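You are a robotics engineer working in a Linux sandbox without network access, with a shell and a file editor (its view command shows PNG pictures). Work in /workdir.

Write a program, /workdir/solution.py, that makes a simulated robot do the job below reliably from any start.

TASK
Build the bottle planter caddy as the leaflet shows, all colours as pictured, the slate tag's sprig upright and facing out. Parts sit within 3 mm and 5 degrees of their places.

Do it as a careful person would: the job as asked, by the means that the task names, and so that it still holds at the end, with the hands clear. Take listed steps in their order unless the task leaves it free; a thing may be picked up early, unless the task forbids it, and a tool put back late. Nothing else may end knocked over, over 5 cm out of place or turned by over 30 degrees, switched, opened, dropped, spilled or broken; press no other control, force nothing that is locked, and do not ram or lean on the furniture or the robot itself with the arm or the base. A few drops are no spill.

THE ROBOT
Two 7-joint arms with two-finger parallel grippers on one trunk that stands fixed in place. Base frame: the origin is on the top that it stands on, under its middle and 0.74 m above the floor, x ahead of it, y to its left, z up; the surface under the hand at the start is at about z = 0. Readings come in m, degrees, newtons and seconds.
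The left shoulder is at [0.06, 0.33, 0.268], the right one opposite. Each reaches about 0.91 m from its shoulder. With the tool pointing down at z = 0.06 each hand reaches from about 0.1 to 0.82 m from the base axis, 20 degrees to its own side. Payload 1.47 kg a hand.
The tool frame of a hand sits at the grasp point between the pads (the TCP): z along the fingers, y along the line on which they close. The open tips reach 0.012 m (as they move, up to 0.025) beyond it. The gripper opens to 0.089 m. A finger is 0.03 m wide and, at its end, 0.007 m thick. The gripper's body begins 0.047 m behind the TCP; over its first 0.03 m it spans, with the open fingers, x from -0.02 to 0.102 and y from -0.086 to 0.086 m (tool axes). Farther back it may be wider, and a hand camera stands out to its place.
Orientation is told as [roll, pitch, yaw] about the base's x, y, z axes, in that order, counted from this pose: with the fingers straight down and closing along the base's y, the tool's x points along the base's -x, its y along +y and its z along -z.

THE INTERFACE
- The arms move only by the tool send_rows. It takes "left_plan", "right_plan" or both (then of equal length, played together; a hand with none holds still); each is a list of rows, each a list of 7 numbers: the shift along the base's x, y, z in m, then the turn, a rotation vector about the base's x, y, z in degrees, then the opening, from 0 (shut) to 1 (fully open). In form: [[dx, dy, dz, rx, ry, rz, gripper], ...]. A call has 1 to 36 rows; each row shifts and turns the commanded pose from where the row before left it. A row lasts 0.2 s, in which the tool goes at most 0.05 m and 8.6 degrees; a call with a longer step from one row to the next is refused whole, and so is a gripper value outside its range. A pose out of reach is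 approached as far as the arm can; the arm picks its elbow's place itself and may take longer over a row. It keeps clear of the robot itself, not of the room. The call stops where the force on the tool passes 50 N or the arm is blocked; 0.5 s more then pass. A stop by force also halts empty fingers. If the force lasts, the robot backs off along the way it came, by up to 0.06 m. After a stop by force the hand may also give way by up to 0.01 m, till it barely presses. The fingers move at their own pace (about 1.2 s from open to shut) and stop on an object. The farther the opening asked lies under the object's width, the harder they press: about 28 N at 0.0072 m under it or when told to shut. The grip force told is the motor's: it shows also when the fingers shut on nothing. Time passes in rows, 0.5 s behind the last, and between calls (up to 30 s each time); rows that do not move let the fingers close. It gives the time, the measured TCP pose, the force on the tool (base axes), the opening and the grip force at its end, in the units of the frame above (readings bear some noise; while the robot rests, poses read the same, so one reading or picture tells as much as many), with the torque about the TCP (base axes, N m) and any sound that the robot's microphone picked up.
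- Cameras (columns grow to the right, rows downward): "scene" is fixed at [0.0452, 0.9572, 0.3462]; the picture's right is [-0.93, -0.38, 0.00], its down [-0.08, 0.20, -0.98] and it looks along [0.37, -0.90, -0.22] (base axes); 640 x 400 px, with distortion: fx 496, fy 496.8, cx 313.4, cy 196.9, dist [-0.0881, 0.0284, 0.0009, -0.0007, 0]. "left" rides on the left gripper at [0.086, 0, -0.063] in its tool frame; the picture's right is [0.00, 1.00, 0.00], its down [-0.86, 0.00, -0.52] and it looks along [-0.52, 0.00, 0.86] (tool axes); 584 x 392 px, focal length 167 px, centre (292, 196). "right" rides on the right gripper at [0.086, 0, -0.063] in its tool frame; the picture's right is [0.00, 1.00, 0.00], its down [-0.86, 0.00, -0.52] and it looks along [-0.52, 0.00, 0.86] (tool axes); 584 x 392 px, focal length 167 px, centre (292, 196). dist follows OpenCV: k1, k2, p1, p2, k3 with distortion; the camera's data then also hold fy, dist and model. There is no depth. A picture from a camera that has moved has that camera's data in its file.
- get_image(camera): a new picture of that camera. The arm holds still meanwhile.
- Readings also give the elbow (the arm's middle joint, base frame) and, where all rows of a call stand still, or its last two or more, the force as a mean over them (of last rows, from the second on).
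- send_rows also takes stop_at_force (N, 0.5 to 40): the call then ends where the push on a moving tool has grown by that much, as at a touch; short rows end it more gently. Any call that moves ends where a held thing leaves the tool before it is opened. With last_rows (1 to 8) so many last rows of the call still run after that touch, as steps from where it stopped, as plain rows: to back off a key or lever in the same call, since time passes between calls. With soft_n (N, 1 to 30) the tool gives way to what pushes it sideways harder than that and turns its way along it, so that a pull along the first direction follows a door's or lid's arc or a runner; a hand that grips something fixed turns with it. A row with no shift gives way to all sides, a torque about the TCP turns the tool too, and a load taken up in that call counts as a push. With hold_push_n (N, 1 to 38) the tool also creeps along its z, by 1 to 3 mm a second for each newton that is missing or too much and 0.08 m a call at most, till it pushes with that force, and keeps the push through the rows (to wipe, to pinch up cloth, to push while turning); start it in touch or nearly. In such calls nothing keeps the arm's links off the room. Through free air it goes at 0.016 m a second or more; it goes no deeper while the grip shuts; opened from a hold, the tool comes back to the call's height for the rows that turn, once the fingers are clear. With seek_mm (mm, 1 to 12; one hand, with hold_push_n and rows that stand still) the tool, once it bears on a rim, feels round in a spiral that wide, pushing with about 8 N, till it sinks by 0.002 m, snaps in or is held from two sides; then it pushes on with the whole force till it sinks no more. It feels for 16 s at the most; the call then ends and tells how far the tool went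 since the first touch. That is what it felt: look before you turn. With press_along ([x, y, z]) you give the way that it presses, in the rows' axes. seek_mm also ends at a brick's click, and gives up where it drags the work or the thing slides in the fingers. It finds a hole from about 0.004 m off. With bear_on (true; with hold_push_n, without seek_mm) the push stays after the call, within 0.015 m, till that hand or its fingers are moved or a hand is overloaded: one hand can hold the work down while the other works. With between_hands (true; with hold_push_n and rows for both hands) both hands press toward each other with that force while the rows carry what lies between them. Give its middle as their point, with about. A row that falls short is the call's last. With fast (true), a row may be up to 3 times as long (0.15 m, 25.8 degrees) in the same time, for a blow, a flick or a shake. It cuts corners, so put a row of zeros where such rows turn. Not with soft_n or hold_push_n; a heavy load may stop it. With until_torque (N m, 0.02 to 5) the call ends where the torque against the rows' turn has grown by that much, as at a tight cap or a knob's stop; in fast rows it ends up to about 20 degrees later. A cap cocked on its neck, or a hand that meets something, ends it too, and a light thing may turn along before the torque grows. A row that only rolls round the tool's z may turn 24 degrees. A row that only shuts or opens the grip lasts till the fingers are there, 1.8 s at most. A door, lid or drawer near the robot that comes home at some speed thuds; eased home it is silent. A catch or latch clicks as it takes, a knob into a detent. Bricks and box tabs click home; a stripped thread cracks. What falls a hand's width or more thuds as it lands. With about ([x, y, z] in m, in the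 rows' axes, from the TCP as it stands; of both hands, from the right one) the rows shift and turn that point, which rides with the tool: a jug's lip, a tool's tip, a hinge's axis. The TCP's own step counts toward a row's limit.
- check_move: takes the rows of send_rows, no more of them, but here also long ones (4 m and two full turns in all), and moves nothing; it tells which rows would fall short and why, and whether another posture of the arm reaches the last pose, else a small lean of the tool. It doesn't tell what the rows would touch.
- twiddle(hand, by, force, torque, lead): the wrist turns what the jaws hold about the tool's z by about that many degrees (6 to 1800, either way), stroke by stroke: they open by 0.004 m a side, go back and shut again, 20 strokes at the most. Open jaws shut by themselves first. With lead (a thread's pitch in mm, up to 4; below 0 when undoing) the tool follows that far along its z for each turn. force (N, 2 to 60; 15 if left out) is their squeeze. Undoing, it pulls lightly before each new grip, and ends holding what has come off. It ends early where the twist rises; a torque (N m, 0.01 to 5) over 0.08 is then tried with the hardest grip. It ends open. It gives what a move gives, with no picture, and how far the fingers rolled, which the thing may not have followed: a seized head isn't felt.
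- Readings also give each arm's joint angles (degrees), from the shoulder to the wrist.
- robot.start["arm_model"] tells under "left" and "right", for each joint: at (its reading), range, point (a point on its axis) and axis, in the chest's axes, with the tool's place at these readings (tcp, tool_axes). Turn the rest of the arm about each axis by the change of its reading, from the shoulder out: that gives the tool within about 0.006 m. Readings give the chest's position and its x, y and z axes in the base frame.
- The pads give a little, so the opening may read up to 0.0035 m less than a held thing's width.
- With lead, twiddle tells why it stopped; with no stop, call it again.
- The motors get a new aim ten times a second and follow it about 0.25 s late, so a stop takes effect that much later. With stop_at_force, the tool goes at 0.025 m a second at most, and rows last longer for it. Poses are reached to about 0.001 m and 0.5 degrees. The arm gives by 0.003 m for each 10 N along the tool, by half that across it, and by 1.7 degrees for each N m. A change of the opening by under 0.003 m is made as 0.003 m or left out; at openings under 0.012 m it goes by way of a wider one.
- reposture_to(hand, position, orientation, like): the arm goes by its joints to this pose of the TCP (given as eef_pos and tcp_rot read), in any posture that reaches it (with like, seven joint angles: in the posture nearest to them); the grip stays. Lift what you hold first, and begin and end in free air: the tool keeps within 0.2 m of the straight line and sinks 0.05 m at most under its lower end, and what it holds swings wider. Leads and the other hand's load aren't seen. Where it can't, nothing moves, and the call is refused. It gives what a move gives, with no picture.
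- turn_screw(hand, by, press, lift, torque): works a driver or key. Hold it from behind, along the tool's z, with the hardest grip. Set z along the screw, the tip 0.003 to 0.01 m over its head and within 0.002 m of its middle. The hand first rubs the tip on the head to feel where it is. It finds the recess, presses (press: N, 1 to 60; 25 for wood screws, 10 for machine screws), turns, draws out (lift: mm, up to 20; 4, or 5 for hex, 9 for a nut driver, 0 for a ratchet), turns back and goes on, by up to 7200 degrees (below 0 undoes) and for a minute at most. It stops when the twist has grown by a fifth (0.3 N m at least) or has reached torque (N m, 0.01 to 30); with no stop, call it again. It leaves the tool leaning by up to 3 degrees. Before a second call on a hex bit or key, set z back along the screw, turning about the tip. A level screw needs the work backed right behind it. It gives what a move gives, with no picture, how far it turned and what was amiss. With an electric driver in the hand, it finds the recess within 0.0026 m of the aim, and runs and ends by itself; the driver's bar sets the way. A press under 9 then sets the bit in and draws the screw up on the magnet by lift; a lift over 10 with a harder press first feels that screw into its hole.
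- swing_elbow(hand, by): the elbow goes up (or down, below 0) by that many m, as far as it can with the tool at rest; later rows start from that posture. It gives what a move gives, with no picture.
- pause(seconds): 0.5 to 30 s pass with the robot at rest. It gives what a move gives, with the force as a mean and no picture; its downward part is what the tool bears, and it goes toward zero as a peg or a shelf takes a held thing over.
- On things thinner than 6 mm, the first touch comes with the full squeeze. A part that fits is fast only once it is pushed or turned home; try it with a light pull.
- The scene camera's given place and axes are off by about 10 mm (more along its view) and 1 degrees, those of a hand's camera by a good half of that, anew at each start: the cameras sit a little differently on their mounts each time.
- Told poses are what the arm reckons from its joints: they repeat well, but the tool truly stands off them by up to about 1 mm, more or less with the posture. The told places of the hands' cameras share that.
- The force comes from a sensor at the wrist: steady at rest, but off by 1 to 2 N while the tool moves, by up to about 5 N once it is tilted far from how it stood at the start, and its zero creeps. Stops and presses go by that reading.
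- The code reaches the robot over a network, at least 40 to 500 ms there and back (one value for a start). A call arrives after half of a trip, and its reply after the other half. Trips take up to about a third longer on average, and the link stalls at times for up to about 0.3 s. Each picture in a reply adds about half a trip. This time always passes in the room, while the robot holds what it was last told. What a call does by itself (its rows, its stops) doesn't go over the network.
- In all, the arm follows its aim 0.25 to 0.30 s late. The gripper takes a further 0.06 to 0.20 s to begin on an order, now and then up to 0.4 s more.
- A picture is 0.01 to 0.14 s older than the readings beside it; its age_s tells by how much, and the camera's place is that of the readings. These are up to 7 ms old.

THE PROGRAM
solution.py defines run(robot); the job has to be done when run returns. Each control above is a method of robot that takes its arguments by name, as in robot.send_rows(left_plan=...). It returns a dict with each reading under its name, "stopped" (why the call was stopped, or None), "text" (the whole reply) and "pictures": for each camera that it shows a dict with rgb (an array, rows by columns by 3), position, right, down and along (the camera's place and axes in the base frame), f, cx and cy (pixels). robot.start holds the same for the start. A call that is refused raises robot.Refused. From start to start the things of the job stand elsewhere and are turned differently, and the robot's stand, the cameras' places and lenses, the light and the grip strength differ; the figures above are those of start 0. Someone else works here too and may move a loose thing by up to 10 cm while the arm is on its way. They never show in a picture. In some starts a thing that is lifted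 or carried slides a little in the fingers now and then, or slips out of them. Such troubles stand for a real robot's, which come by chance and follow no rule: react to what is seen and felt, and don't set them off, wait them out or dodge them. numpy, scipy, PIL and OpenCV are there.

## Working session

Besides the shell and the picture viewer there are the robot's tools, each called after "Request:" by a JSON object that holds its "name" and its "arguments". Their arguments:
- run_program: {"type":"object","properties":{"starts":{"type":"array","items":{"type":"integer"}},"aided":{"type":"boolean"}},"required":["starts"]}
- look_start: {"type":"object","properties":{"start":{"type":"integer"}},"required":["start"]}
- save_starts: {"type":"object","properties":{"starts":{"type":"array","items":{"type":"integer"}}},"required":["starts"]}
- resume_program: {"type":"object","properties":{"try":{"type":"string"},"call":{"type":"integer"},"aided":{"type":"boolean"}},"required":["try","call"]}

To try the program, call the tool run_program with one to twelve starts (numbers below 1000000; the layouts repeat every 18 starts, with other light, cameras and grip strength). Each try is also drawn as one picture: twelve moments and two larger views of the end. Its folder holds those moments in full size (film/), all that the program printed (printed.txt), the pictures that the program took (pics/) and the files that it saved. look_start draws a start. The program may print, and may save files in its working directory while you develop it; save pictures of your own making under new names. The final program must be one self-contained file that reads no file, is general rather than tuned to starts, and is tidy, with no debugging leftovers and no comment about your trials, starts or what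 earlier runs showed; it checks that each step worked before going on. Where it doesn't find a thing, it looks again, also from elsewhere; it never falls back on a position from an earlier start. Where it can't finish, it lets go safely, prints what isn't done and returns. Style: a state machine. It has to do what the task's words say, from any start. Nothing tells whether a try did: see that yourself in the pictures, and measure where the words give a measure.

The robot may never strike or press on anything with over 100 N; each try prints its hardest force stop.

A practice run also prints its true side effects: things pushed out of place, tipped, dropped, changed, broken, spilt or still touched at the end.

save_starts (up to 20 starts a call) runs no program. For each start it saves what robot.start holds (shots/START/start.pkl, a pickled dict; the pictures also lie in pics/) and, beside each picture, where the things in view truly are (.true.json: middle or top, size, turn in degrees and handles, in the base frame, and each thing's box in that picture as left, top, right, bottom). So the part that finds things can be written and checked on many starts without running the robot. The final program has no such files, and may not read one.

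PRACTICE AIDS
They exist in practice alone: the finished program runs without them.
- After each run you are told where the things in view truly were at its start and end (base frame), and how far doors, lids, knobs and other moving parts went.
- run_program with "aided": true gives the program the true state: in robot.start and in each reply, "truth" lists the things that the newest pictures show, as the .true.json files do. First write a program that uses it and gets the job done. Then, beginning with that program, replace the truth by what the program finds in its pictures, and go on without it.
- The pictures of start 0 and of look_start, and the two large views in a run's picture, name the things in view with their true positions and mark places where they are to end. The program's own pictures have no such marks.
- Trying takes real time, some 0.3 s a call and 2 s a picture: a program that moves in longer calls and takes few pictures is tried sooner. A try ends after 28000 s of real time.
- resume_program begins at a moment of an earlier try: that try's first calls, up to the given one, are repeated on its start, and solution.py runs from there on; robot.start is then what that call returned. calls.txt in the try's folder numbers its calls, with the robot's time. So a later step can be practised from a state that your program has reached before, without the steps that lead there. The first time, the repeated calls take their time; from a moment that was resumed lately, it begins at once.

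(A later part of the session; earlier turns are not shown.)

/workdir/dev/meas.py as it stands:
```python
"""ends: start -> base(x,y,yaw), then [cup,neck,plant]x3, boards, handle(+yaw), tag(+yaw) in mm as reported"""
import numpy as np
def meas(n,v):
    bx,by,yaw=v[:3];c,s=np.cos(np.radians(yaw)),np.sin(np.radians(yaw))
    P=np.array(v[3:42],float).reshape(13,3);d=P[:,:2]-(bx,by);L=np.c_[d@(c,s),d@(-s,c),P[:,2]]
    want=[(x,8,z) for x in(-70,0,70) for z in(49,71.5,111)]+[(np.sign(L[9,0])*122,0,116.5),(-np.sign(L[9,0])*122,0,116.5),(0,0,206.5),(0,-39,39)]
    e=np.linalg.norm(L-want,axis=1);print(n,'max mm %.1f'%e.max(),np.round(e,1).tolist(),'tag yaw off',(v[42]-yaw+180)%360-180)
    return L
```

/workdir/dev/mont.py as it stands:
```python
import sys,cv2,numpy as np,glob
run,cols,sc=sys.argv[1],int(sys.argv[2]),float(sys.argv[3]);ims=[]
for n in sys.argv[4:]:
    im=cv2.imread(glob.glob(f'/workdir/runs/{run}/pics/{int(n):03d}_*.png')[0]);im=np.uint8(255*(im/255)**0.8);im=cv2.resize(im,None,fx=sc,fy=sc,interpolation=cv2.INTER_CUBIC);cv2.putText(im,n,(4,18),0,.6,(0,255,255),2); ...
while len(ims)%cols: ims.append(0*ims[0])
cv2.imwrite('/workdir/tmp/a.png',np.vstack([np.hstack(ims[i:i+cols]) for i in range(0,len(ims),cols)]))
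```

View /workdir/tmp/a.png

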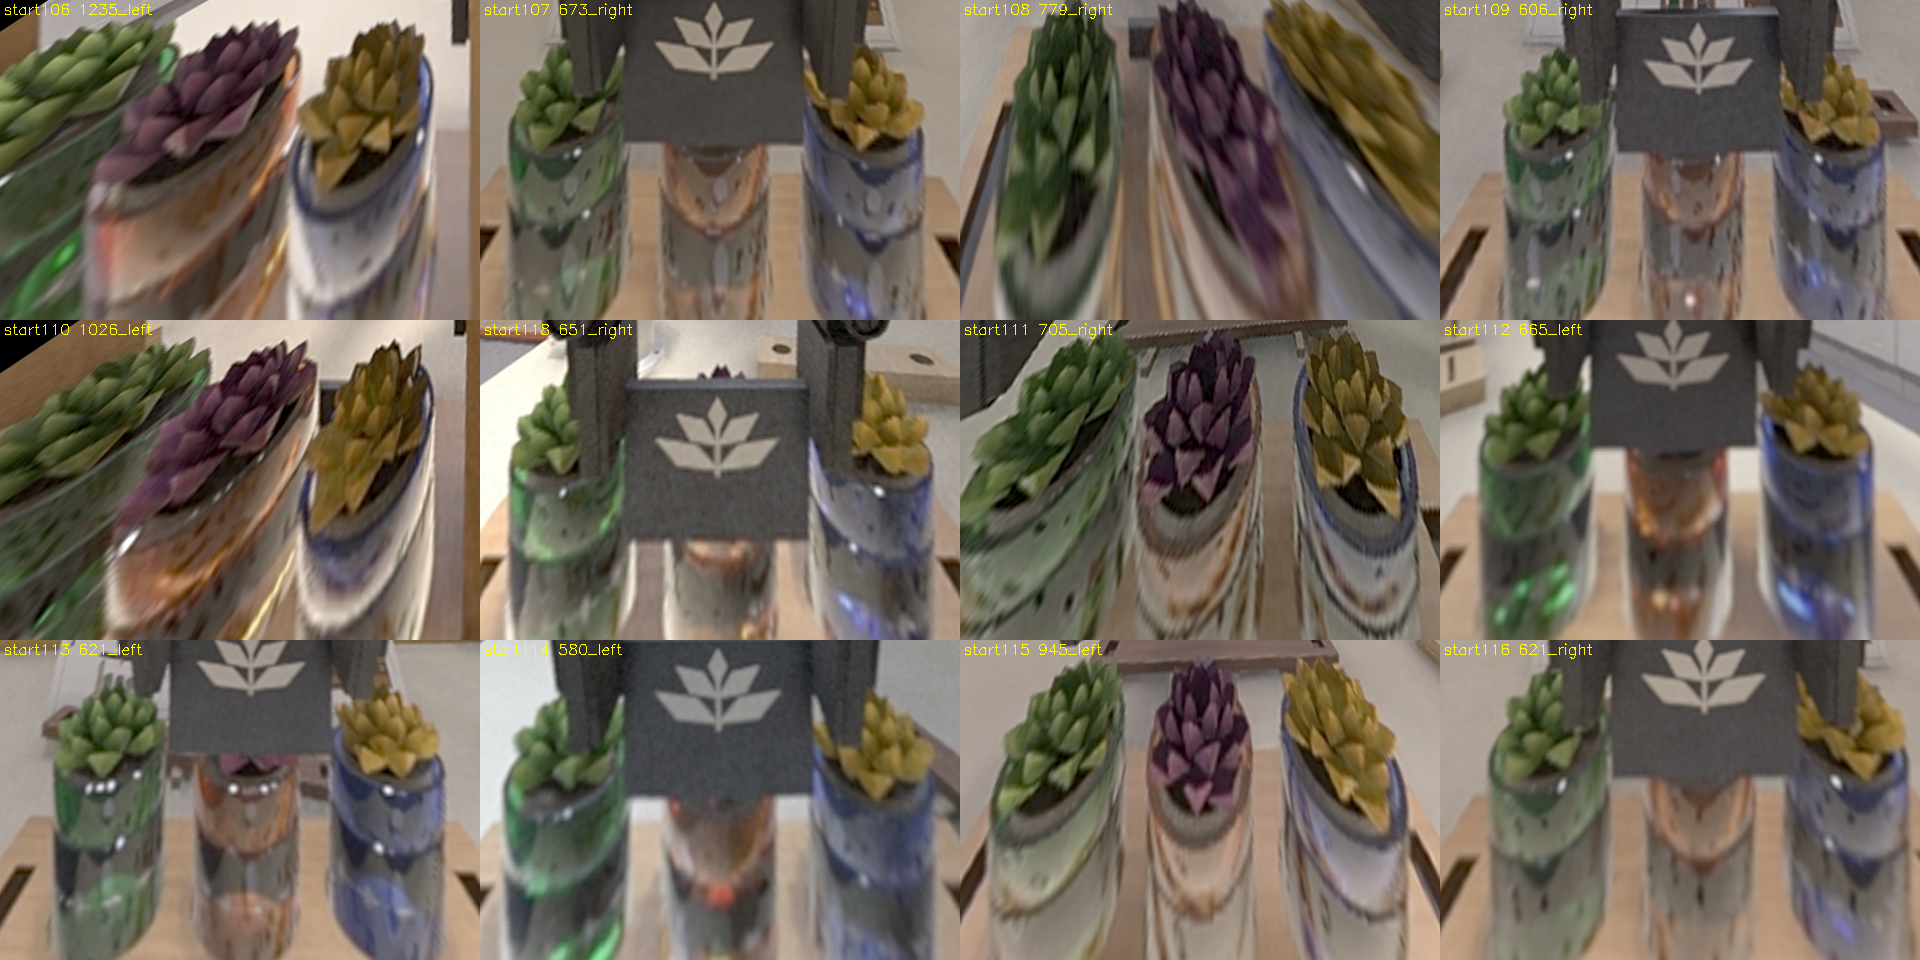

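Request:
{"name": "run_program", "arguments": {"starts": [117,119,120,121,122,123]}}

```text
start 117: the program ran to its end; ended at 1144 s after 744 calls; force stops 0; side effects: none; picture: runs/047_start117/film.png
truly, at the start (base frame, m): caddy base middle [0.31, 0.11, 0.017], turned -90.0 degrees; green bottle cup middle [0.408, 0.327, 0.035], turned -87.0 degrees; green bottle neck middle [0.288, 0.489, 0.04], turned -178.0 degrees; green succulent middle [0.414, -0.074, 0.031], turned -141.0 degrees; amber bottle cup middle [0.428, 0.525, 0.035], turned 48.0 degrees; amber bottle neck middle [0.198, 0.372, 0.04], turned 165.0 degrees; purple succulent middle [0.204, 0.019, 0.031], turned -89.0 degrees; blue bottle cup middle [0.175, 0.134, 0.035], turned 97.0 degrees; yellow succulent middle [0.155, -0.095, 0.031], turned 134.0 degrees; end board middle [0.365, -0.2, 0.115], turned 0.0 degrees; end board middle [0.435, -0.2, 0.115], turned 0.0 degrees; handle bar middle [0.424, 0.132, 0.019], turned 82.0 degrees; engraved slate tag middle [0.295, -0.2, 0.037], turned -90.0 degrees; red lantern pane middle [0.442, -0.308, 0.071], turned -90.0 degrees; end board rack middle [0.365, -0.2, 0.015], turned -90.0 degrees; green lantern pane middle [0.392, -0.308, 0.071], turned -90.0 degrees
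truly, at the end (base frame, m): caddy base middle [0.31, 0.11, 0.017], turned -90.0 degrees; green succulent middle [0.319, 0.18, 0.111], turned -120.0 degrees; amber bottle cup middle [0.318, 0.11, 0.049], turned -23.0 degrees; purple succulent middle [0.318, 0.109, 0.111], turned -19.0 degrees; end board middle [0.31, 0.232, 0.117], turned 90.0 degrees; end board middle [0.31, -0.012, 0.117], turned 90.0 degrees; handle bar middle [0.31, 0.11, 0.207], turned 90.0 degrees; engraved slate tag middle [0.271, 0.11, 0.039], turned -90.0 degrees; grooved post middle [0.393, -0.72, 0.075], turned -90.0 degrees
truly, parts that move: door lever turns from 0 (shut) to 40 (open) degrees: -0 at the start, -0 to -0 on the way, -0 at the end
green cup: it has left the fingers
The caddy is built.

start 119: the program ran to its end; ended at 1935 s after 1427 calls; force stops 0; side effects: none; picture: runs/047_start119/film.png
truly, at the start (base frame, m): caddy base middle [0.31, 0.11, 0.017], turned -90.0 degrees; green bottle cup middle [0.347, 0.316, 0.035], turned -141.0 degrees; green bottle neck middle [0.192, 0.361, 0.04], turned 35.0 degrees; green succulent middle [0.445, -0.052, 0.031], turned -112.0 degrees; amber bottle cup middle [0.442, 0.257, 0.035], turned -58.0 degrees; amber bottle neck middle [0.469, 0.51, 0.04], turned 140.0 degrees; purple succulent middle [0.303, -0.09, 0.031], turned 159.0 degrees; blue bottle cup middle [0.343, 0.521, 0.035], turned -26.0 degrees; blue bottle neck middle [0.222, 0.498, 0.04], turned 102.0 degrees; yellow succulent middle [0.592, -0.16, 0.031], turned -175.0 degrees; end board middle [0.365, -0.2, 0.115], turned 0.0 degrees; end board middle [0.435, -0.2, 0.115], turned 0.0 degrees; handle bar middle [0.18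, 0.127, 0.007], turned 104.0 degrees; engraved slate tag middle [0.295, -0.2, 0.037], turned -90.0 degrees; blue lantern pane middle [0.342, -0.308, 0.071], turned -90.0 degrees; green lantern pane middle [0.392, -0.308, 0.071], turned -90.0 degrees
truly, at the end (base frame, m): caddy base middle [0.31, 0.11, 0.017], turned -90.0 degrees; green bottle cup middle [0.318, 0.18, 0.049], turned -171.0 degrees; green bottle neck middle [0.318, 0.18, 0.071], turned -14.0 degrees; green succulent middle [0.318, 0.179, 0.111], turned -101.0 degrees; amber bottle cup middle [0.318, 0.109, 0.049], turned -18.0 degrees; amber bottle neck middle [0.318, 0.109, 0.071], turned 72.0 degrees; purple succulent middle [0.318, 0.109, 0.111], turned -140.0 degrees; blue bottle cup middle [0.318, 0.04, 0.049], turned -106.0 degrees; blue bottle neck middle [0.319, 0.04, 0.071], turned 4.0 degrees; yellow succulent middle [0.317, 0.041, 0.111], turned -133.0 degrees; end board middle [0.31, 0.232, 0.117], turned 90.0 degrees; end board middle [0.31, -0.012, 0.117], turned -90.0 degrees; handle bar middle [0.31, 0.11, 0.207], turned 90.0 degrees; engraved slate tag middle [0.271, 0.11, 0.039], turned -90.0 degrees; grooved post middle [0.393, -0.72, 0.075], turned -90.0 degrees
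truly, parts that move: door lever turns from 0 (shut) to 40 (open) degrees: -0 at the start, -0 to -0 on the way, -0 at the end
slate tag: it does not go in
slate tag: it does not go in
slate tag: it does not go in
green succulent: it leans
purple succulent: it leans
The caddy is built.

start 120: the program ran to its end; ended at 983 s after 747 calls; force stops 0; side effects: none; picture: runs/047_start120/film.png
truly, at the start (base frame, m): caddy base middle [0.311, 0.029, 0.017], turned -85.0 degrees; green bottle cup middle [0.633, 0.294, 0.035], turned -64.0 degrees; green bottle neck middle [0.194, 0.123, 0.04], turned -23.0 degrees; green succulent middle [0.62, -0.31, 0.031], turned -92.0 degrees; amber bottle cup middle [0.536, 0.288, 0.035], turned 150.0 degrees; amber bottle neck middle [0.432, 0.399, 0.04], turned -112.0 degrees; purple succulent middle [0.138, -0.143, 0.031], turned 145.0 degrees; blue bottle cup middle [0.106, 0.162, 0.035], turned -4.0 degrees; blue bottle neck middle [0.201, 0.353, 0.04], turned -77.0 degrees; yellow succulent middle [0.348, -0.166, 0.031], turned 88.0 degrees; end board middle [0.365, -0.3, 0.115], turned 0.0 degrees; end board middle [0.435, -0.3, 0.115], turned 0.0 degrees; handle bar middle [0.415, 0.041, 0.018], turned -94.0 degrees; engraved slate tag middle [0.295, -0.3, 0.037], turned -90.0 degrees; planter leaflet middle [0.6, -0.022, 0.133], turned -89.0 degrees; handle rest middle [0.45, 0.01, 0.006], turned -90.0 degrees
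truly, at the end (base frame, m): caddy base middle [0.273, 0.046, 0.017], turned -98.0 degrees; green bottle cup middle [0.291, 0.115, 0.049], turned -102.0 degrees; green bottle neck middle [0.291, 0.115, 0.071], turned -12.0 degrees; green succulent middle [0.291, 0.114, 0.111], turned -31.0 degrees; amber bottle cup middle [0.281, 0.045, 0.049], turned 101.0 degrees; amber bottle neck middle [0.282, 0.045, 0.071], turned -172.0 degrees; purple succulent middle [0.281, 0.044, 0.111], turned 137.0 degrees; blue bottle cup middle [0.27, -0.025, 0.049], turned -163.0 degrees; blue bottle neck middle [0.27, -0.025, 0.072], turned -146.0 degrees; yellow succulent middle [0.271, -0.025, 0.111], turned 119.0 degrees; end board middle [0.255, -0.075, 0.117], turned 81.0 degrees; end board middle [0.291, 0.167, 0.117], turned 82.0 degrees; handle bar middle [0.273, 0.046, 0.207], turned -99.0 degrees; engraved slate tag middle [0.234, 0.052, 0.039], turned -99.0 degrees
truly, parts that move: door lever turns from 0 (shut) to 40 (open) degrees: -0 at the start, -0 to -0 on the way, -0 at the end
The caddy is built.

start 121: the program ran to its end; ended at 1158 s after 763 calls; force stops 0; side effects: none; picture: runs/047_start121/film.png
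truly, at the start (base frame, m): caddy base middle [0.297, 0.207, 0.017], turned -93.0 degrees; green bottle cup middle [0.567, 0.582, 0.035], turned -33.0 degrees; green bottle neck middle [0.452, 0.44, 0.04], turned 63.0 degrees; green succulent middle [0.185, -0.165, 0.031], turned 42.0 degrees; amber bottle cup middle [0.347, 0.596, 0.035], turned -84.0 degrees; amber bottle neck middle [0.364, 0.425, 0.04], turned -139.0 degrees; purple succulent middle [0.181, 0.166, 0.031], turned -165.0 degrees; blue bottle neck middle [0.228, 0.524, 0.04], turned 170.0 degrees; yellow succulent middle [0.144, 0.09, 0.031], turned -92.0 degrees; end board middle [0.381, -0.083, 0.115], turned 4.0 degrees; end board middle [0.451, -0.078, 0.115], turned 4.0 degrees; handle bar middle [0.442, 0.131, 0.018], turned -68.0 degrees; engraved slate tag middle [0.311, -0.088, 0.037], turned -86.0 degrees; end board rack middle [0.381, -0.083, 0.015], turned -86.0 degrees; green lantern pane middle [0.392, -0.208, 0.071], turned -90.0 degrees; blue lantern pane middle [0.342, -0.208, 0.071], turned -90.0 degrees
truly, at the end (base frame, m): caddy base middle [0.297, 0.207, 0.017], turned -93.0 degrees; green bottle cup middle [0.308, 0.276, 0.049], turned -76.0 degrees; green bottle neck middle [0.308, 0.276, 0.072], turned 31.0 degrees; green succulent middle [0.308, 0.276, 0.111], turned 109.0 degrees; amber bottle cup middle [0.305, 0.206, 0.049], turned -147.0 degrees; amber bottle neck middle [0.305, 0.206, 0.072], turned 178.0 degrees; purple succulent middle [0.305, 0.206, 0.111], turned -147.0 degrees; blue bottle cup middle [0.302, 0.136, 0.049], turned -87.0 degrees; blue bottle neck middle [0.302, 0.136, 0.072], turned 76.0 degrees; yellow succulent middle [0.302, 0.137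, 0.111], turned -65.0 degrees; end board middle [0.303, 0.329, 0.117], turned 87.0 degrees; end board middle [0.291, 0.085, 0.117], turned -93.0 degrees; handle bar middle [0.297, 0.207, 0.207], turned -93.0 degrees; engraved slate tag middle [0.258, 0.208, 0.039], turned -93.0 degrees
truly, parts that move: door lever turns from 0 (shut) to 40 (open) degrees: -0 at the start, -0 to -0 on the way, -0 at the end
blue cup: it is not where it was
The caddy is built.

start 122: the program ran to its end; ended at 1009 s after 756 calls; force stops 0; side effects: none; picture: runs/047_start122/film.png
truly, at the start (base frame, m): caddy base middle [0.311, 0.017, 0.017], turned -90.0 degrees; green bottle cup middle [0.203, 0.001, 0.035], turned 110.0 degrees; green bottle neck middle [0.38, 0.234, 0.04], turned -158.0 degrees; green succulent middle [0.579, -0.248, 0.031], turned 124.0 degrees; amber bottle cup middle [0.101, 0.179, 0.035], turned -38.0 degrees; amber bottle neck middle [0.445, 0.354, 0.021], turned -112.0 degrees; purple succulent middle [0.214, -0.238, 0.031], turned 24.0 degrees; blue bottle cup middle [0.105, 0.077, 0.035], turned 150.0 degrees; blue bottle neck middle [0.281, 0.37, 0.052], turned -101.0 degrees; yellow succulent middle [0.477, -0.154, 0.031], turned -97.0 degrees; end board middle [0.365, -0.3, 0.115], turned 0.0 degrees; end board middle [0.435, -0.3, 0.115], turned 0.0 degrees; handle bar middle [0.413, 0.011, 0.019], turned -90.0 degrees; engraved slate tag middle [0.295, -0.3, 0.037], turned -90.0 degrees; green lantern pane middle [0.392, -0.408, 0.071], turned -90.0 degrees; red lantern pane middle [0.442, -0.408, 0.071], turned -90.0 degrees
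truly, at the end (base frame, m): caddy base middle [0.291, 0.054, 0.017], turned -77.0 degrees; green bottle cup middle [0.283, 0.123, 0.049], turned 132.0 degrees; green bottle neck middle [0.283, 0.123, 0.071], turned 176.0 degrees; green succulent middle [0.283, 0.123, 0.111], turned 176.0 degrees; amber bottle cup middle [0.299, 0.055, 0.049], turned -24.0 degrees; amber bottle neck middle [0.299, 0.055, 0.071], turned 159.0 degrees; purple succulent middle [0.299, 0.055, 0.111], turned 67.0 degrees; blue bottle cup middle [0.313, -0.013, 0.049], turned 173.0 degrees; blue bottle neck middle [0.314, -0.013, 0.071], turned -160.0 degrees; yellow succulent middle [0.313, -0.013, 0.111], turned -64.0 degrees; end board middle [0.317, -0.065, 0.117], turned 102.0 degrees; end board middle [0.264, 0.173, 0.117], turned 103.0 degrees; handle bar middle [0.291, 0.054, 0.207], turned -77.0 degrees; engraved slate tag middle [0.253, 0.046, 0.039], turned -78.0 degrees
truly, parts that move: door lever turns from 0 (shut) to 40 (open) degrees: -0 at the start, -0 to -0 on the way, -0 at the end
The caddy is built.

start 123: the program ran to its end; ended at 1095 s after 711 calls; force stops 0; side effects: none; picture: runs/047_start123/film.png
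truly, at the start (base frame, m): caddy base middle [0.305, 0.107, 0.017], turned -84.0 degrees; green bottle cup middle [0.421, 0.323, 0.035], turned -55.0 degrees; green bottle neck middle [0.448, 0.489, 0.04], turned -34.0 degrees; green succulent middle [0.438, -0.094, 0.031], turned -153.0 degrees; amber bottle cup middle [0.347, 0.502, 0.035], turned -89.0 degrees; amber bottle neck middle [0.196, 0.416, 0.04], turned 17.0 degrees; purple succulent middle [0.161, 0.208, 0.031], turned 39.0 degrees; blue bottle cup middle [0.316, 0.31, 0.035], turned -71.0 degrees; blue bottle neck middle [0.178, 0.316, 0.04], turned 18.0 degrees; yellow succulent middle [0.528, -0.16, 0.031], turned -53.0 degrees; end board middle [0.258, -0.19, 0.115], turned -1.0 degrees; end board middle [0.328, -0.191, 0.115], turned -1.0 degrees; handle bar middle [0.432, 0.118, 0.019], turned 85.0 degrees; engraved slate tag middle [0.188, -0.188, 0.037], turned -91.0 degrees; handle rest middle [0.442, 0.13, 0.006], turned -92.0 degrees; planter leaflet middle [0.609, 0.153, 0.133], turned -87.0 degrees
truly, at the end (base frame, m): caddy base middle [0.305, 0.107, 0.017], turned -84.0 degrees; green bottle cup middle [0.306, 0.177, 0.049], turned -88.0 degrees; green bottle neck middle [0.306, 0.177, 0.071], turned -88.0 degrees; green succulent middle [0.306, 0.177, 0.111], turned -138.0 degrees; amber bottle cup middle [0.314, 0.107, 0.049], turned -163.0 degrees; amber bottle neck middle [0.314, 0.107, 0.071], turned -69.0 degrees; purple succulent middle [0.313, 0.107, 0.111], turned 35.0 degrees; blue bottle cup middle [0.321, 0.038, 0.049], turned -115.0 degrees; blue bottle neck middle [0.321, 0.038, 0.071], turned -25.0 degrees; yellow succulent middle [0.321, 0.038, 0.111],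 turned -57.0 degrees; end board middle [0.292, 0.228, 0.117], turned -84.0 degrees; end board middle [0.318, -0.015, 0.117], turned 96.0 degrees; handle bar middle [0.305, 0.107, 0.207], turned 96.0 degrees; engraved slate tag middle [0.267, 0.103, 0.039], turned -84.0 degrees
truly, parts that move: door lever turns from 0 (shut) to 40 (open) degrees: -0 at the start, -0 to -0 on the way, -0 at the end
The caddy is built.
```

```bash
cd /workdir/dev; cat > m47.py <<'E'
from meas import *
n=float('nan')
D={117:[310,110,-90,n,n,n,n,n,n,319,180,111,318,110,49,n,n,n,318,109,111,n,n,n,n,n,n,n,n,n,310,232,117,310,-12,117,310,110,207,271,110,39,-90],
119:[310,110,-90,318,180,49,318,180,71,318,179,111,318,109,49,318,109,71,318,109,111,318,40,49,319,40,71,317,41,111,310,232,117,310,-12,117,310,110,207,271,110,39,-90],
120:[273,46,-98,291,115,49,291,115,71,291,114,111,281,45,49,282,45,71,281,44,111,270,-25,49,270,-25,72,271,-25,111,255,-75,117,291,167,117,273,46,207,234,52,39,-99],
121:[297,207,-93,308,276,49,308,276,72,308,276,111,305,206,49,305,206,72,305,206,111,302,136,49,302,136,72,302,137,111,303,329,117,291,85,117,297,207,207,258,208,39,-93],
122:[291,54,-77,283,123,49,283,123,71,283,123,111,299,55,49,299,55,71,299,55,111,313,-13,49,314,-13,71,313,-13,111,317,-65,117,264,173,117,291,54,207,253,46,39,-78],
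123:[305,107,-84,306,177,49,306,177,71,306,177,111,314,107,49,314,107,71,313,107,111,321,38,49,321,38,71,321,38,111,292,228,117,318,-15,117,305,107,207,267,103,39,-84]}
for k,v in D.items(): meas(k,v)
E
python3 m47.py; python3 tagview.py 047_start117:271:110:-90 047_start119:271:110:-90 047_start120:234:52:-99 047_start121:258:208:-93 047_start122:253:46:-78 047_start123:267:103:-84; cp ../tmp/a.png ../tmp/tags47.png
sed -n '/def audit/,/def search/p' ../solution.py; sed -n '/^def lean/,/^def /p' ../solution.py; grep -n "LEAN" ../solution.py; for r in 117 119; do ls ../runs/047_start$r/pics | grep png | sort -n | tail -50 | tr '\n' ' '; echo; done; cat t45.py
```

```text
117 max mm nan [nan, nan, 1.0, 0.0, nan, 1.0, nan, nan, nan, 0.5, 0.5, 0.5, 0.0] tag yaw off 0
119 max mm 1.4 [0.0, 0.5, 1.0, 1.0, 1.1, 1.0, 0.0, 1.1, 1.4, 0.5, 0.5, 0.5, 0.0] tag yaw off 0
120 max mm 1.4 [0.9, 1.0, 0.4, 0.1, 1.2, 0.9, 1.3, 1.4, 0.6, 1.2, 1.2, 0.5, 0.7] tag yaw off -1
121 max mm 1.1 [0.8, 1.0, 0.8, 0.6, 0.8, 0.6, 1.0, 1.1, 0.7, 0.7, 0.7, 0.5, 1.0] tag yaw off 0
122 max mm 1.7 [1.0, 1.1, 1.0, 0.8, 1.0, 0.8, 1.7, 0.9, 1.7, 1.5, 0.7, 0.5, 0.8] tag yaw off -1
123 max mm 1.4 [0.6, 0.8, 0.6, 1.3, 1.4, 0.8, 0.8, 0.9, 0.8, 0.6, 0.9, 0.5, 0.8] tag yaw off 0
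    def audit(self):
        """Checks the work before more is built over it.

        A board that has left its place is to be fetched again.  Necks and succulents sit like ball joints; any that leans is seated anew.
        """
        self.audited, centre = AUDITS[self.part.kind], self.base.middle()
        views = self.look_round(self.nearest_arm(centre), centre, 0.2, range(30, 360, 60))
        self.measure_work(views)
        for part in self.parts:
            if part.kind is BOARD and part.seated and not confirmed(part, part.pose, views):
                print(f'{part.name}: it is not in its place')
                part.lose()
            if part.kind is self.audited and part.reseats < 2:
                taller = [other for other in self.scene.known(part) if other.top() > part.top() - 5 * MM]
                covered = any(np.linalg.norm(other.middle() - part.middle()) < 0.05 for other in taller)
                if not covered and lean(part, views, taller) > MOST_LEAN[part.kind]:
                    print(f'{part.name}: it leans')
                    part.seated, part.askew, part.reseats = False, True, part.reseats + 1
        return self.choose

    def search(self):
def lean(part, views, blockers):
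    """By how many degrees a part leans in its funnel.  A neck is told by its edges, a succulent by the outline of its leaves."""
    if part.kind is NECK:
        pivot = lifted(part.pose, NECK_PIVOT)
        return angle_between(UP, fit(part.shape, part.pose, views, (1, 1, 1, 8, 8, 1), blockers=blockers, about=pivot)[0][:3, 2])
    x, y, foot = part.pose[:3, 3]
    area = Area((x - 0.04, y - 0.04), (x + 0.04, y + 0.04), MM)
    leaves = ColourCloud(views, part.colour, area, blockers).layer(foot + LEAF_TIPS)
    patches = ndimage.label(ndimage.binary_opening(leaves > 0.3 * np.percentile(leaves, 90), np.ones((2, 2))))[0]
    rosette = patches == np.bincount(patches[patches > 0], minlength=1).argmax()
    hull = cv2.moments(cv2.convexHull(np.float32(np.c_[area.x[rosette] - x, area.y[rosette] - y] / MM)))
    return np.degrees(np.arctan2(np.hypot(hull['m10'], hull['m01']) * MM, hull['m00'] * LEAF_LEVER))


# ---------------------------------------------------------------------- everything else

def back_edge(views):
1453:MOST_LEAN = {NECK: 3.5, PLANT: 5}
1548:                if not covered and lean(part, views, taller) > MOST_LEAN[part.kind]:
528_left.png 535_left.png 538_left.png 548_left.png 551_left.png 559_left.png 563_left.png 570_left.png 572_left.png 584_left.png 587_left.png 595_left.png 599_left.png 606_left.png 609_left.png 620_left.png 623_left.png 627_left.png 630_left.png 633_left.png 636_left.png 640_left.png 643_left.png 652_left.png 656_left.png 663_left.png 667_left.png 677_left.png 681_left.png 688_left.png 694_left.png 701_left.png 703_left.png 712_left.png 714_left.png 726_left.png 729_left.png 736_left.png 740_left.png 748_left.png 750_left.png 758_left.png 761_left.png 769_left.png 773_left.png 780_left.png 785_left.png 791_left.png 796_left.png 799_left.png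 
1250_left.png 1254_left.png 1261_left.png 1265_left.png 1272_left.png 1274_left.png 1282_left.png 1285_left.png 1292_left.png 1297_left.png 1304_left.png 1308_left.png 1312_left.png 1318_left.png 1321_left.png 1324_left.png 1327_left.png 1330_left.png 1334_left.png 1341_left.png 1345_left.png 1352_left.png 1354_left.png 1363_left.png 1366_left.png 1370_left.png 1373_left.png 1376_left.png 1380_left.png 1385_left.png 1389_left.png 1397_left.png 1401_left.png 1408_left.png 1410_left.png 1419_left.png 1422_left.png 1429_left.png 1433_left.png 1440_left.png 1442_left.png 1449_left.png 1452_left.png 1460_left.png 1464_left.png 1471_left.png 1475_left.png 1480_left.png 1486_left.png 1489_left.png 
"""story of a part: states, options and truth"""
from final import *
L=load_log(sys.argv[1]);k=int(sys.argv[2]);on=False;name=leaflet_parts()[k].name
for l in open(glob.glob(f'/workdir/runs/{sys.argv[1]}*/log.txt')[0]):
    if l.startswith(' ['): on=name in l;st=l.split()[0]
    if l.startswith(' NUDGE') and name in l: print(l,end='')
    if not on: continue
    if ' view ' in l and l.startswith('    #'):
        i=int(l.split()[-1]);d=L['views'][i];P=mkparts(d);p=P[k];T=d['tool']@d['held'] if d['held'] is not None else p.pose
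        if T is not None and st not in('[audit]','[search]','[choose]') and not(st=='[inspect]' and L['views'][i-1]['state']=='inspect'):
            m=apply(T,p.shape.middle[None])[0];x=true_of(d,p,m);print(st,i,'bel',np.round(m*1e3),round(angle_between(UP,T[:3,2])),'true',x and (np.round((x['centre']-m)*1e3),x['tilt']))
    elif not l.startswith('    #') and not l.startswith(' [') and not l.startswith(('  base','  lean','  held')): print(l[:170].rstrip())
```

View /workdir/tmp/tags47.png

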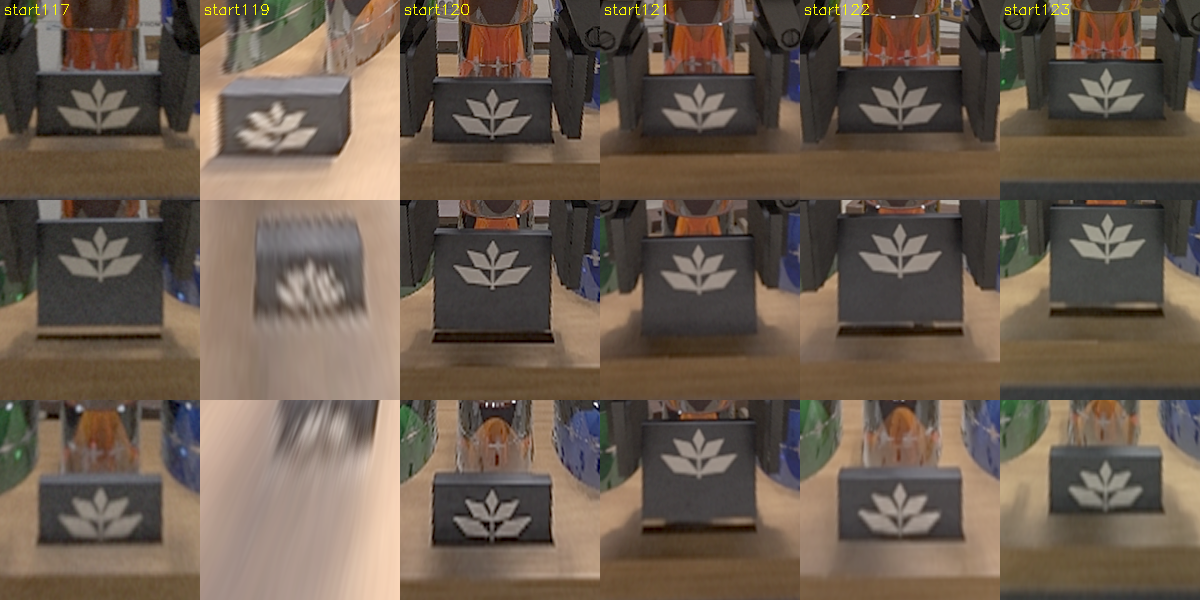

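View /workdir/runs/047_start119/film.png

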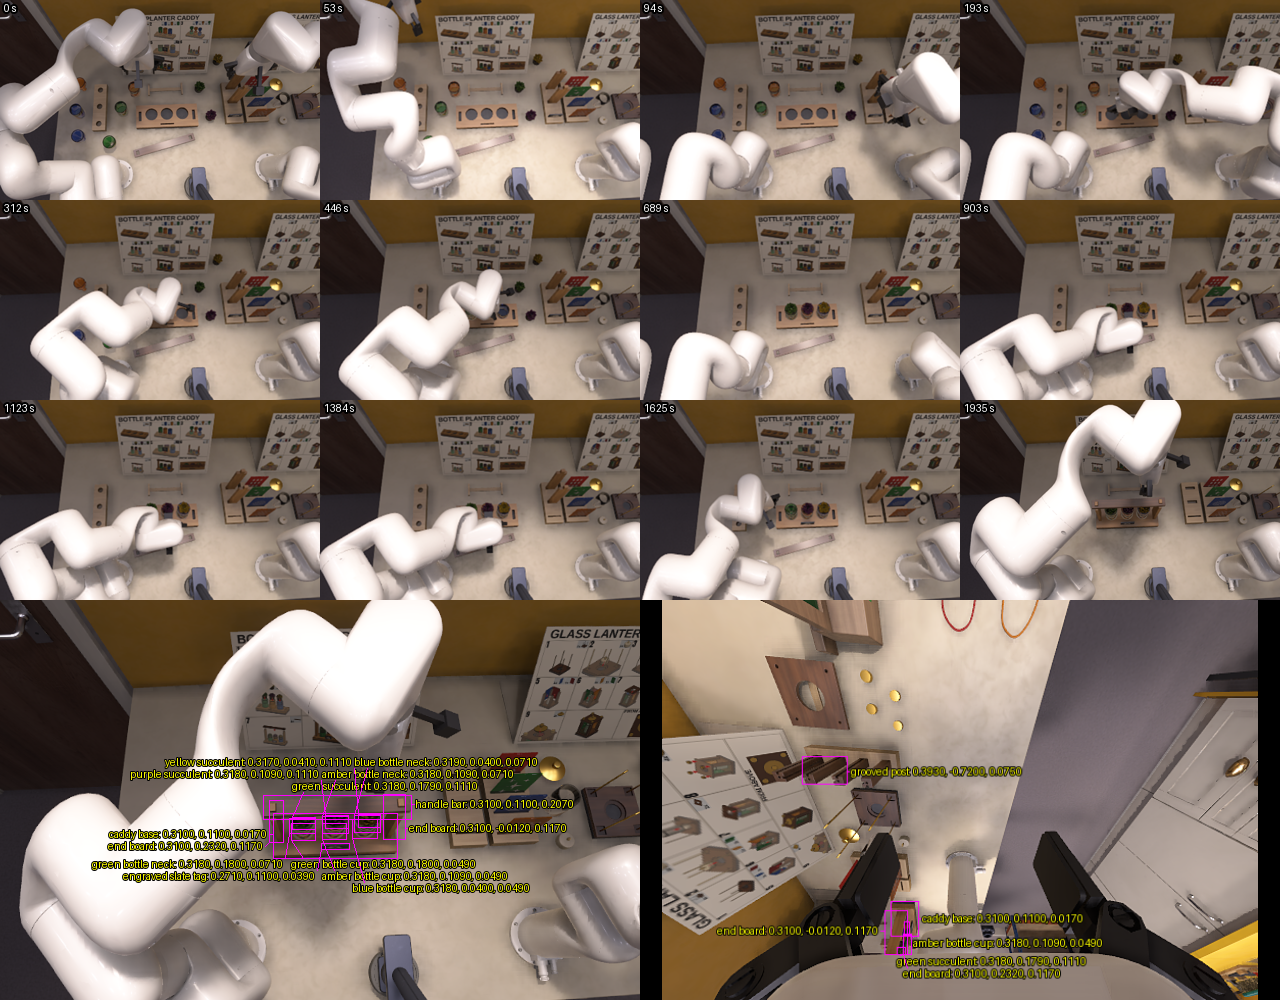

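```bash
cd /workdir/dev; sed -n '/^class View/,/def project/p' ../solution.py; grep -n "LEAF_LEVER\s*=\|LEAF_TIPS\s*=\|LEAF_TIPS, " ../solution.py; sed -n '/^class Part/,/def middle/p' ../solution.py; cat ../runs/047_start119/pics/1489_left.json; echo; ls ../runs/047_start119/pics | grep png | sort -n | sed 's/_left.png//g' | awk '$1+0>640 && $1+0<1260' | tr '\n' ' '; grep -n "View(" ../solution.py
```

```text
class View:
    """One picture, with the tool's pose and the fingers' opening when it was taken."""

    def __init__(self, camera, picture, tool, width):
        self.camera, self.rgb, self.tool, self.width = camera, np.uint8(picture['rgb']), tool, width
        axes = Rotation.from_matrix(np.array([picture[key] for key in ('right', 'down', 'along')]).T)
        self.told = pose(axes.as_matrix(), picture['position'])
        self.lens = np.array([[picture['f'], 0, picture['cx'] - 0.5], [0, picture['f'], picture['cy'] - 0.5], [0, 0, 1]])
        self.matched = {}
        self.load = ()

    @property
    def light(self):
        return cv2.LUT(self.rgb, LINEAR_LIGHT)

    @property
    def smooth(self):
        return cv2.GaussianBlur(self.light, (0, 0), 0.7) + np.float32(0.002)

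    @property
    def pose(self):
        return self.told @ self.camera.error

    @property
    def eye(self):
        return self.pose[:3, 3]

    def project(self, points):
219:NECK_PIVOT, LEAF_TIPS, LEAF_LEVER = 66 * MM, 42 * MM, 23 * MM
class Part:
    """One part of the kit, with its seat in the base's frame."""

    def __init__(self, name, kind, colour, seat=None):
        self.name, self.kind, self.colour, self.seat = name, kind, colour, seat
        self.shape = kind.shape
        self.pose = None        # where it is, if that is known
        self.last_seen = None   # where it was when it was lost
        self.origin = None      # where it stood at first
        self.waypoint = None    # where it is to go before it goes to its seat
        self.merit = 0.0        # how well the pictures showed it at first
        self.askew = False      # whether it may lean on something
        self.fallen = False     # whether it may have fallen over, so that its ends may be mistaken
        self.tries, self.reseats, self.seated = 0, 0, False

    def middle(self):
{"position": [0.3105, -0.0132, 0.3299], "right": [-1.0, -0.0032, 0.0044], "down": [-0.0004, 0.8502, 0.5264], "along": [-0.0054, 0.5264, -0.8502], "f": 166.8, "cx": 292.0, "cy": 196.0, "age_s": 0.086}
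642 644 654 656 663 665 674 676 687 689 695 697 707 709 719 721 730 732 742 744 752 754 764 766 775 781 784 787 792 795 801 803 813 815 824 826 835 837 844 846 855 857 863 865 873 875 885 887 896 898 907 909 916 918 928 934 937 940 946 948 957 959 966 968 977 979 988 990 1000 1002 1005 1007 1015 1017 1027 1029 1041 1043 1050 1052 1060 1062 1068 1070 1077 1085 1087 1093 1100 1104 1110 1114 1118 1121 1131 1135 1142 1144 1154 1157 1161 1164 1167 1171 1174 1179 1186 1190 1197 1200 1207 1213 1217 1220 1224 1227 1231 1236 1239 1243 1246 1250 1254 1270:        return View(self.camera, picture, self.pose, self.width)
```

```bash
cd /workdir/dev; python3 mont.py 047_start119 4 0.8 642 644 654 656 665 676 784 795 803 1002 1050 1070 1087 1100 1110 1135 1144 1154 1157 1239; cp ../tmp/a.png ../tmp/b119.png; python3 mont.py 047_start117 3 0.9 623 630 636 714 729 750 761 773 799; cp ../tmp/a.png ../tmp/b117.png; sed -n '/^class Camera/,/^class View/p' ../solution.py;  sed -n '/def measure_work/,/^def /p' ../solution.py;  sed -n '/def calibrate_on_base/,/def measure_work/p' ../solution.py | head -30; sed -n '/def carry/,/def coax/p' ../solution.py
```

```text
class Camera:
    """A hand camera: how it truly sits against its told place, and its colour cast."""

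    def __init__(self):
        self.error = np.eye(4)
        self.cast = np.zeros(3, np.float32)


class View:
    def measure_work(self, views):
        """Measures where the base is.  Tells whether the pictures show enough of it."""
        frame, support = fit(BASE.shape, self.base.pose, views, (3, 3, 0.3, 0.05, 0.05, 1), 4 * MM, self.scene.known(self.base, *self.load))
        if np.isnan(support):
            return False
        if support < 0.35:
            self.base.lose()
            raise Trouble('the base has moved')
        self.move_work(self.base.pose, frame)
        return True

    def sight(self):
        """Measures the load and the work in one picture.  Tells whether the work shows in it."""
        view = self.arm.look()
        self.measure_load(view)
        view.load = [copy.copy(part) for part in self.load]
        return self.part.waypoint is None and self.measure_work([view])


def run(robot):
    def calibrate_on_base(self, views):
        cameras = [arm.camera for arm in self.arms if any(view.camera is arm.camera for view in views)]
        self.base.pose = fit(BASE.shape, self.base.pose, views, (10, 10, 0.2, 0.05, 0.05, 5),
                             blockers=self.scene.known(self.base), cameras=cameras)[0]

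    def move_work(self, before, after):
        """Notes a new pose of the base, and of what stands in it."""
        for part in self.scene.known(self.base):
            if part.seated:
                part.pose = after @ inverse(before) @ part.pose
        self.base.pose, self.base.seated = after, True

    def measure_load(self, view):
        """Measures how far the part has slid down between the fingers.  In a funnel that does not matter."""
        part, tool = self.part, self.arm.pose
        if not part.kind.funnel:
            spread = (1.5, 0.4, 2, 0.3, 4 if part.kind is HANDLE else 1.5, 0.3)
            starts = [lifted(tool @ self.gripped, -slide) for slide in SLIDES] + [tool @ self.held]
            frames, supports = zip(*[fit(part.shape, start, [view], spread, 3 * MM, about=tool) for start in starts])
            best = np.argmax(np.nan_to_num(supports) - 4 * np.array([np.linalg.norm((frame - starts[-1])[:3, 3]) for frame in frames]))
            self.held = inverse(tool) @ frames[best]
        part.pose = tool @ self.held

    def measure_work(self, views):
    def carry(self):
        """Brings the part over its place, and looks at how it lies in the fingers and where the base is."""
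        part, arm = self.part, self.arm
        if self.setbacks and part.waypoint is None:
            self.measure_work(self.look_round(arm, self.base.middle(), 0.25, (90, 180, 270), aside=0.05))
        for _ in range(8):
            costs = self.placing_costs(self.goal())
            if np.isinf(costs.min()):
                break
            self.transfer.placed = part.kind.twins[costs.argmin()]
            over = self.hover(self.place_pose(), part.kind.depth)
            legs = self.way_to(over)
            if legs is not None and arm.can_follow(legs + [[over, self.place_pose()]]):
                self.follow(legs)
                if not self.sight() and part.waypoint is None:
                    aside = self.base.pose[:3, 1] * np.sign((arm.shoulder - over[:3, 3]) @ self.base.pose[:3, 1])
                    self.travel(shift(*0.06 * aside + 0.02 * UP) @ over)
                    self.sight()
                    self.travel(over)
                return self.seat
        raise Trouble('no way to set it down as it is held')

    def seat(self):
        """Lowers the part into its place by touch.  Where it lands on the rim, tries again a little to one side."""
        part, arm = self.part, self.arm
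        arm.settle(lifted(self.place_pose(), self.height()), self.held, tolerance=1.5 * MM)
        if arm.send([lifted(self.place_pose(), part.kind.depth + 6 * MM)], 4 * MM, stop_at_force=4):
            self.back_off()
        for offset in PECKS * (1 + self.setbacks % 3 / 3):
            self.sight()
            if self.peck(self.place_pose(), *offset):
                return self.release
            if part.kind is HANDLE and part.waypoint is None:
                return self.coax
            self.back_off()
        if part.waypoint is not None:
            arm.refused.append(self.place_pose())
        raise Trouble('it does not go in')

    def coax(self):
```

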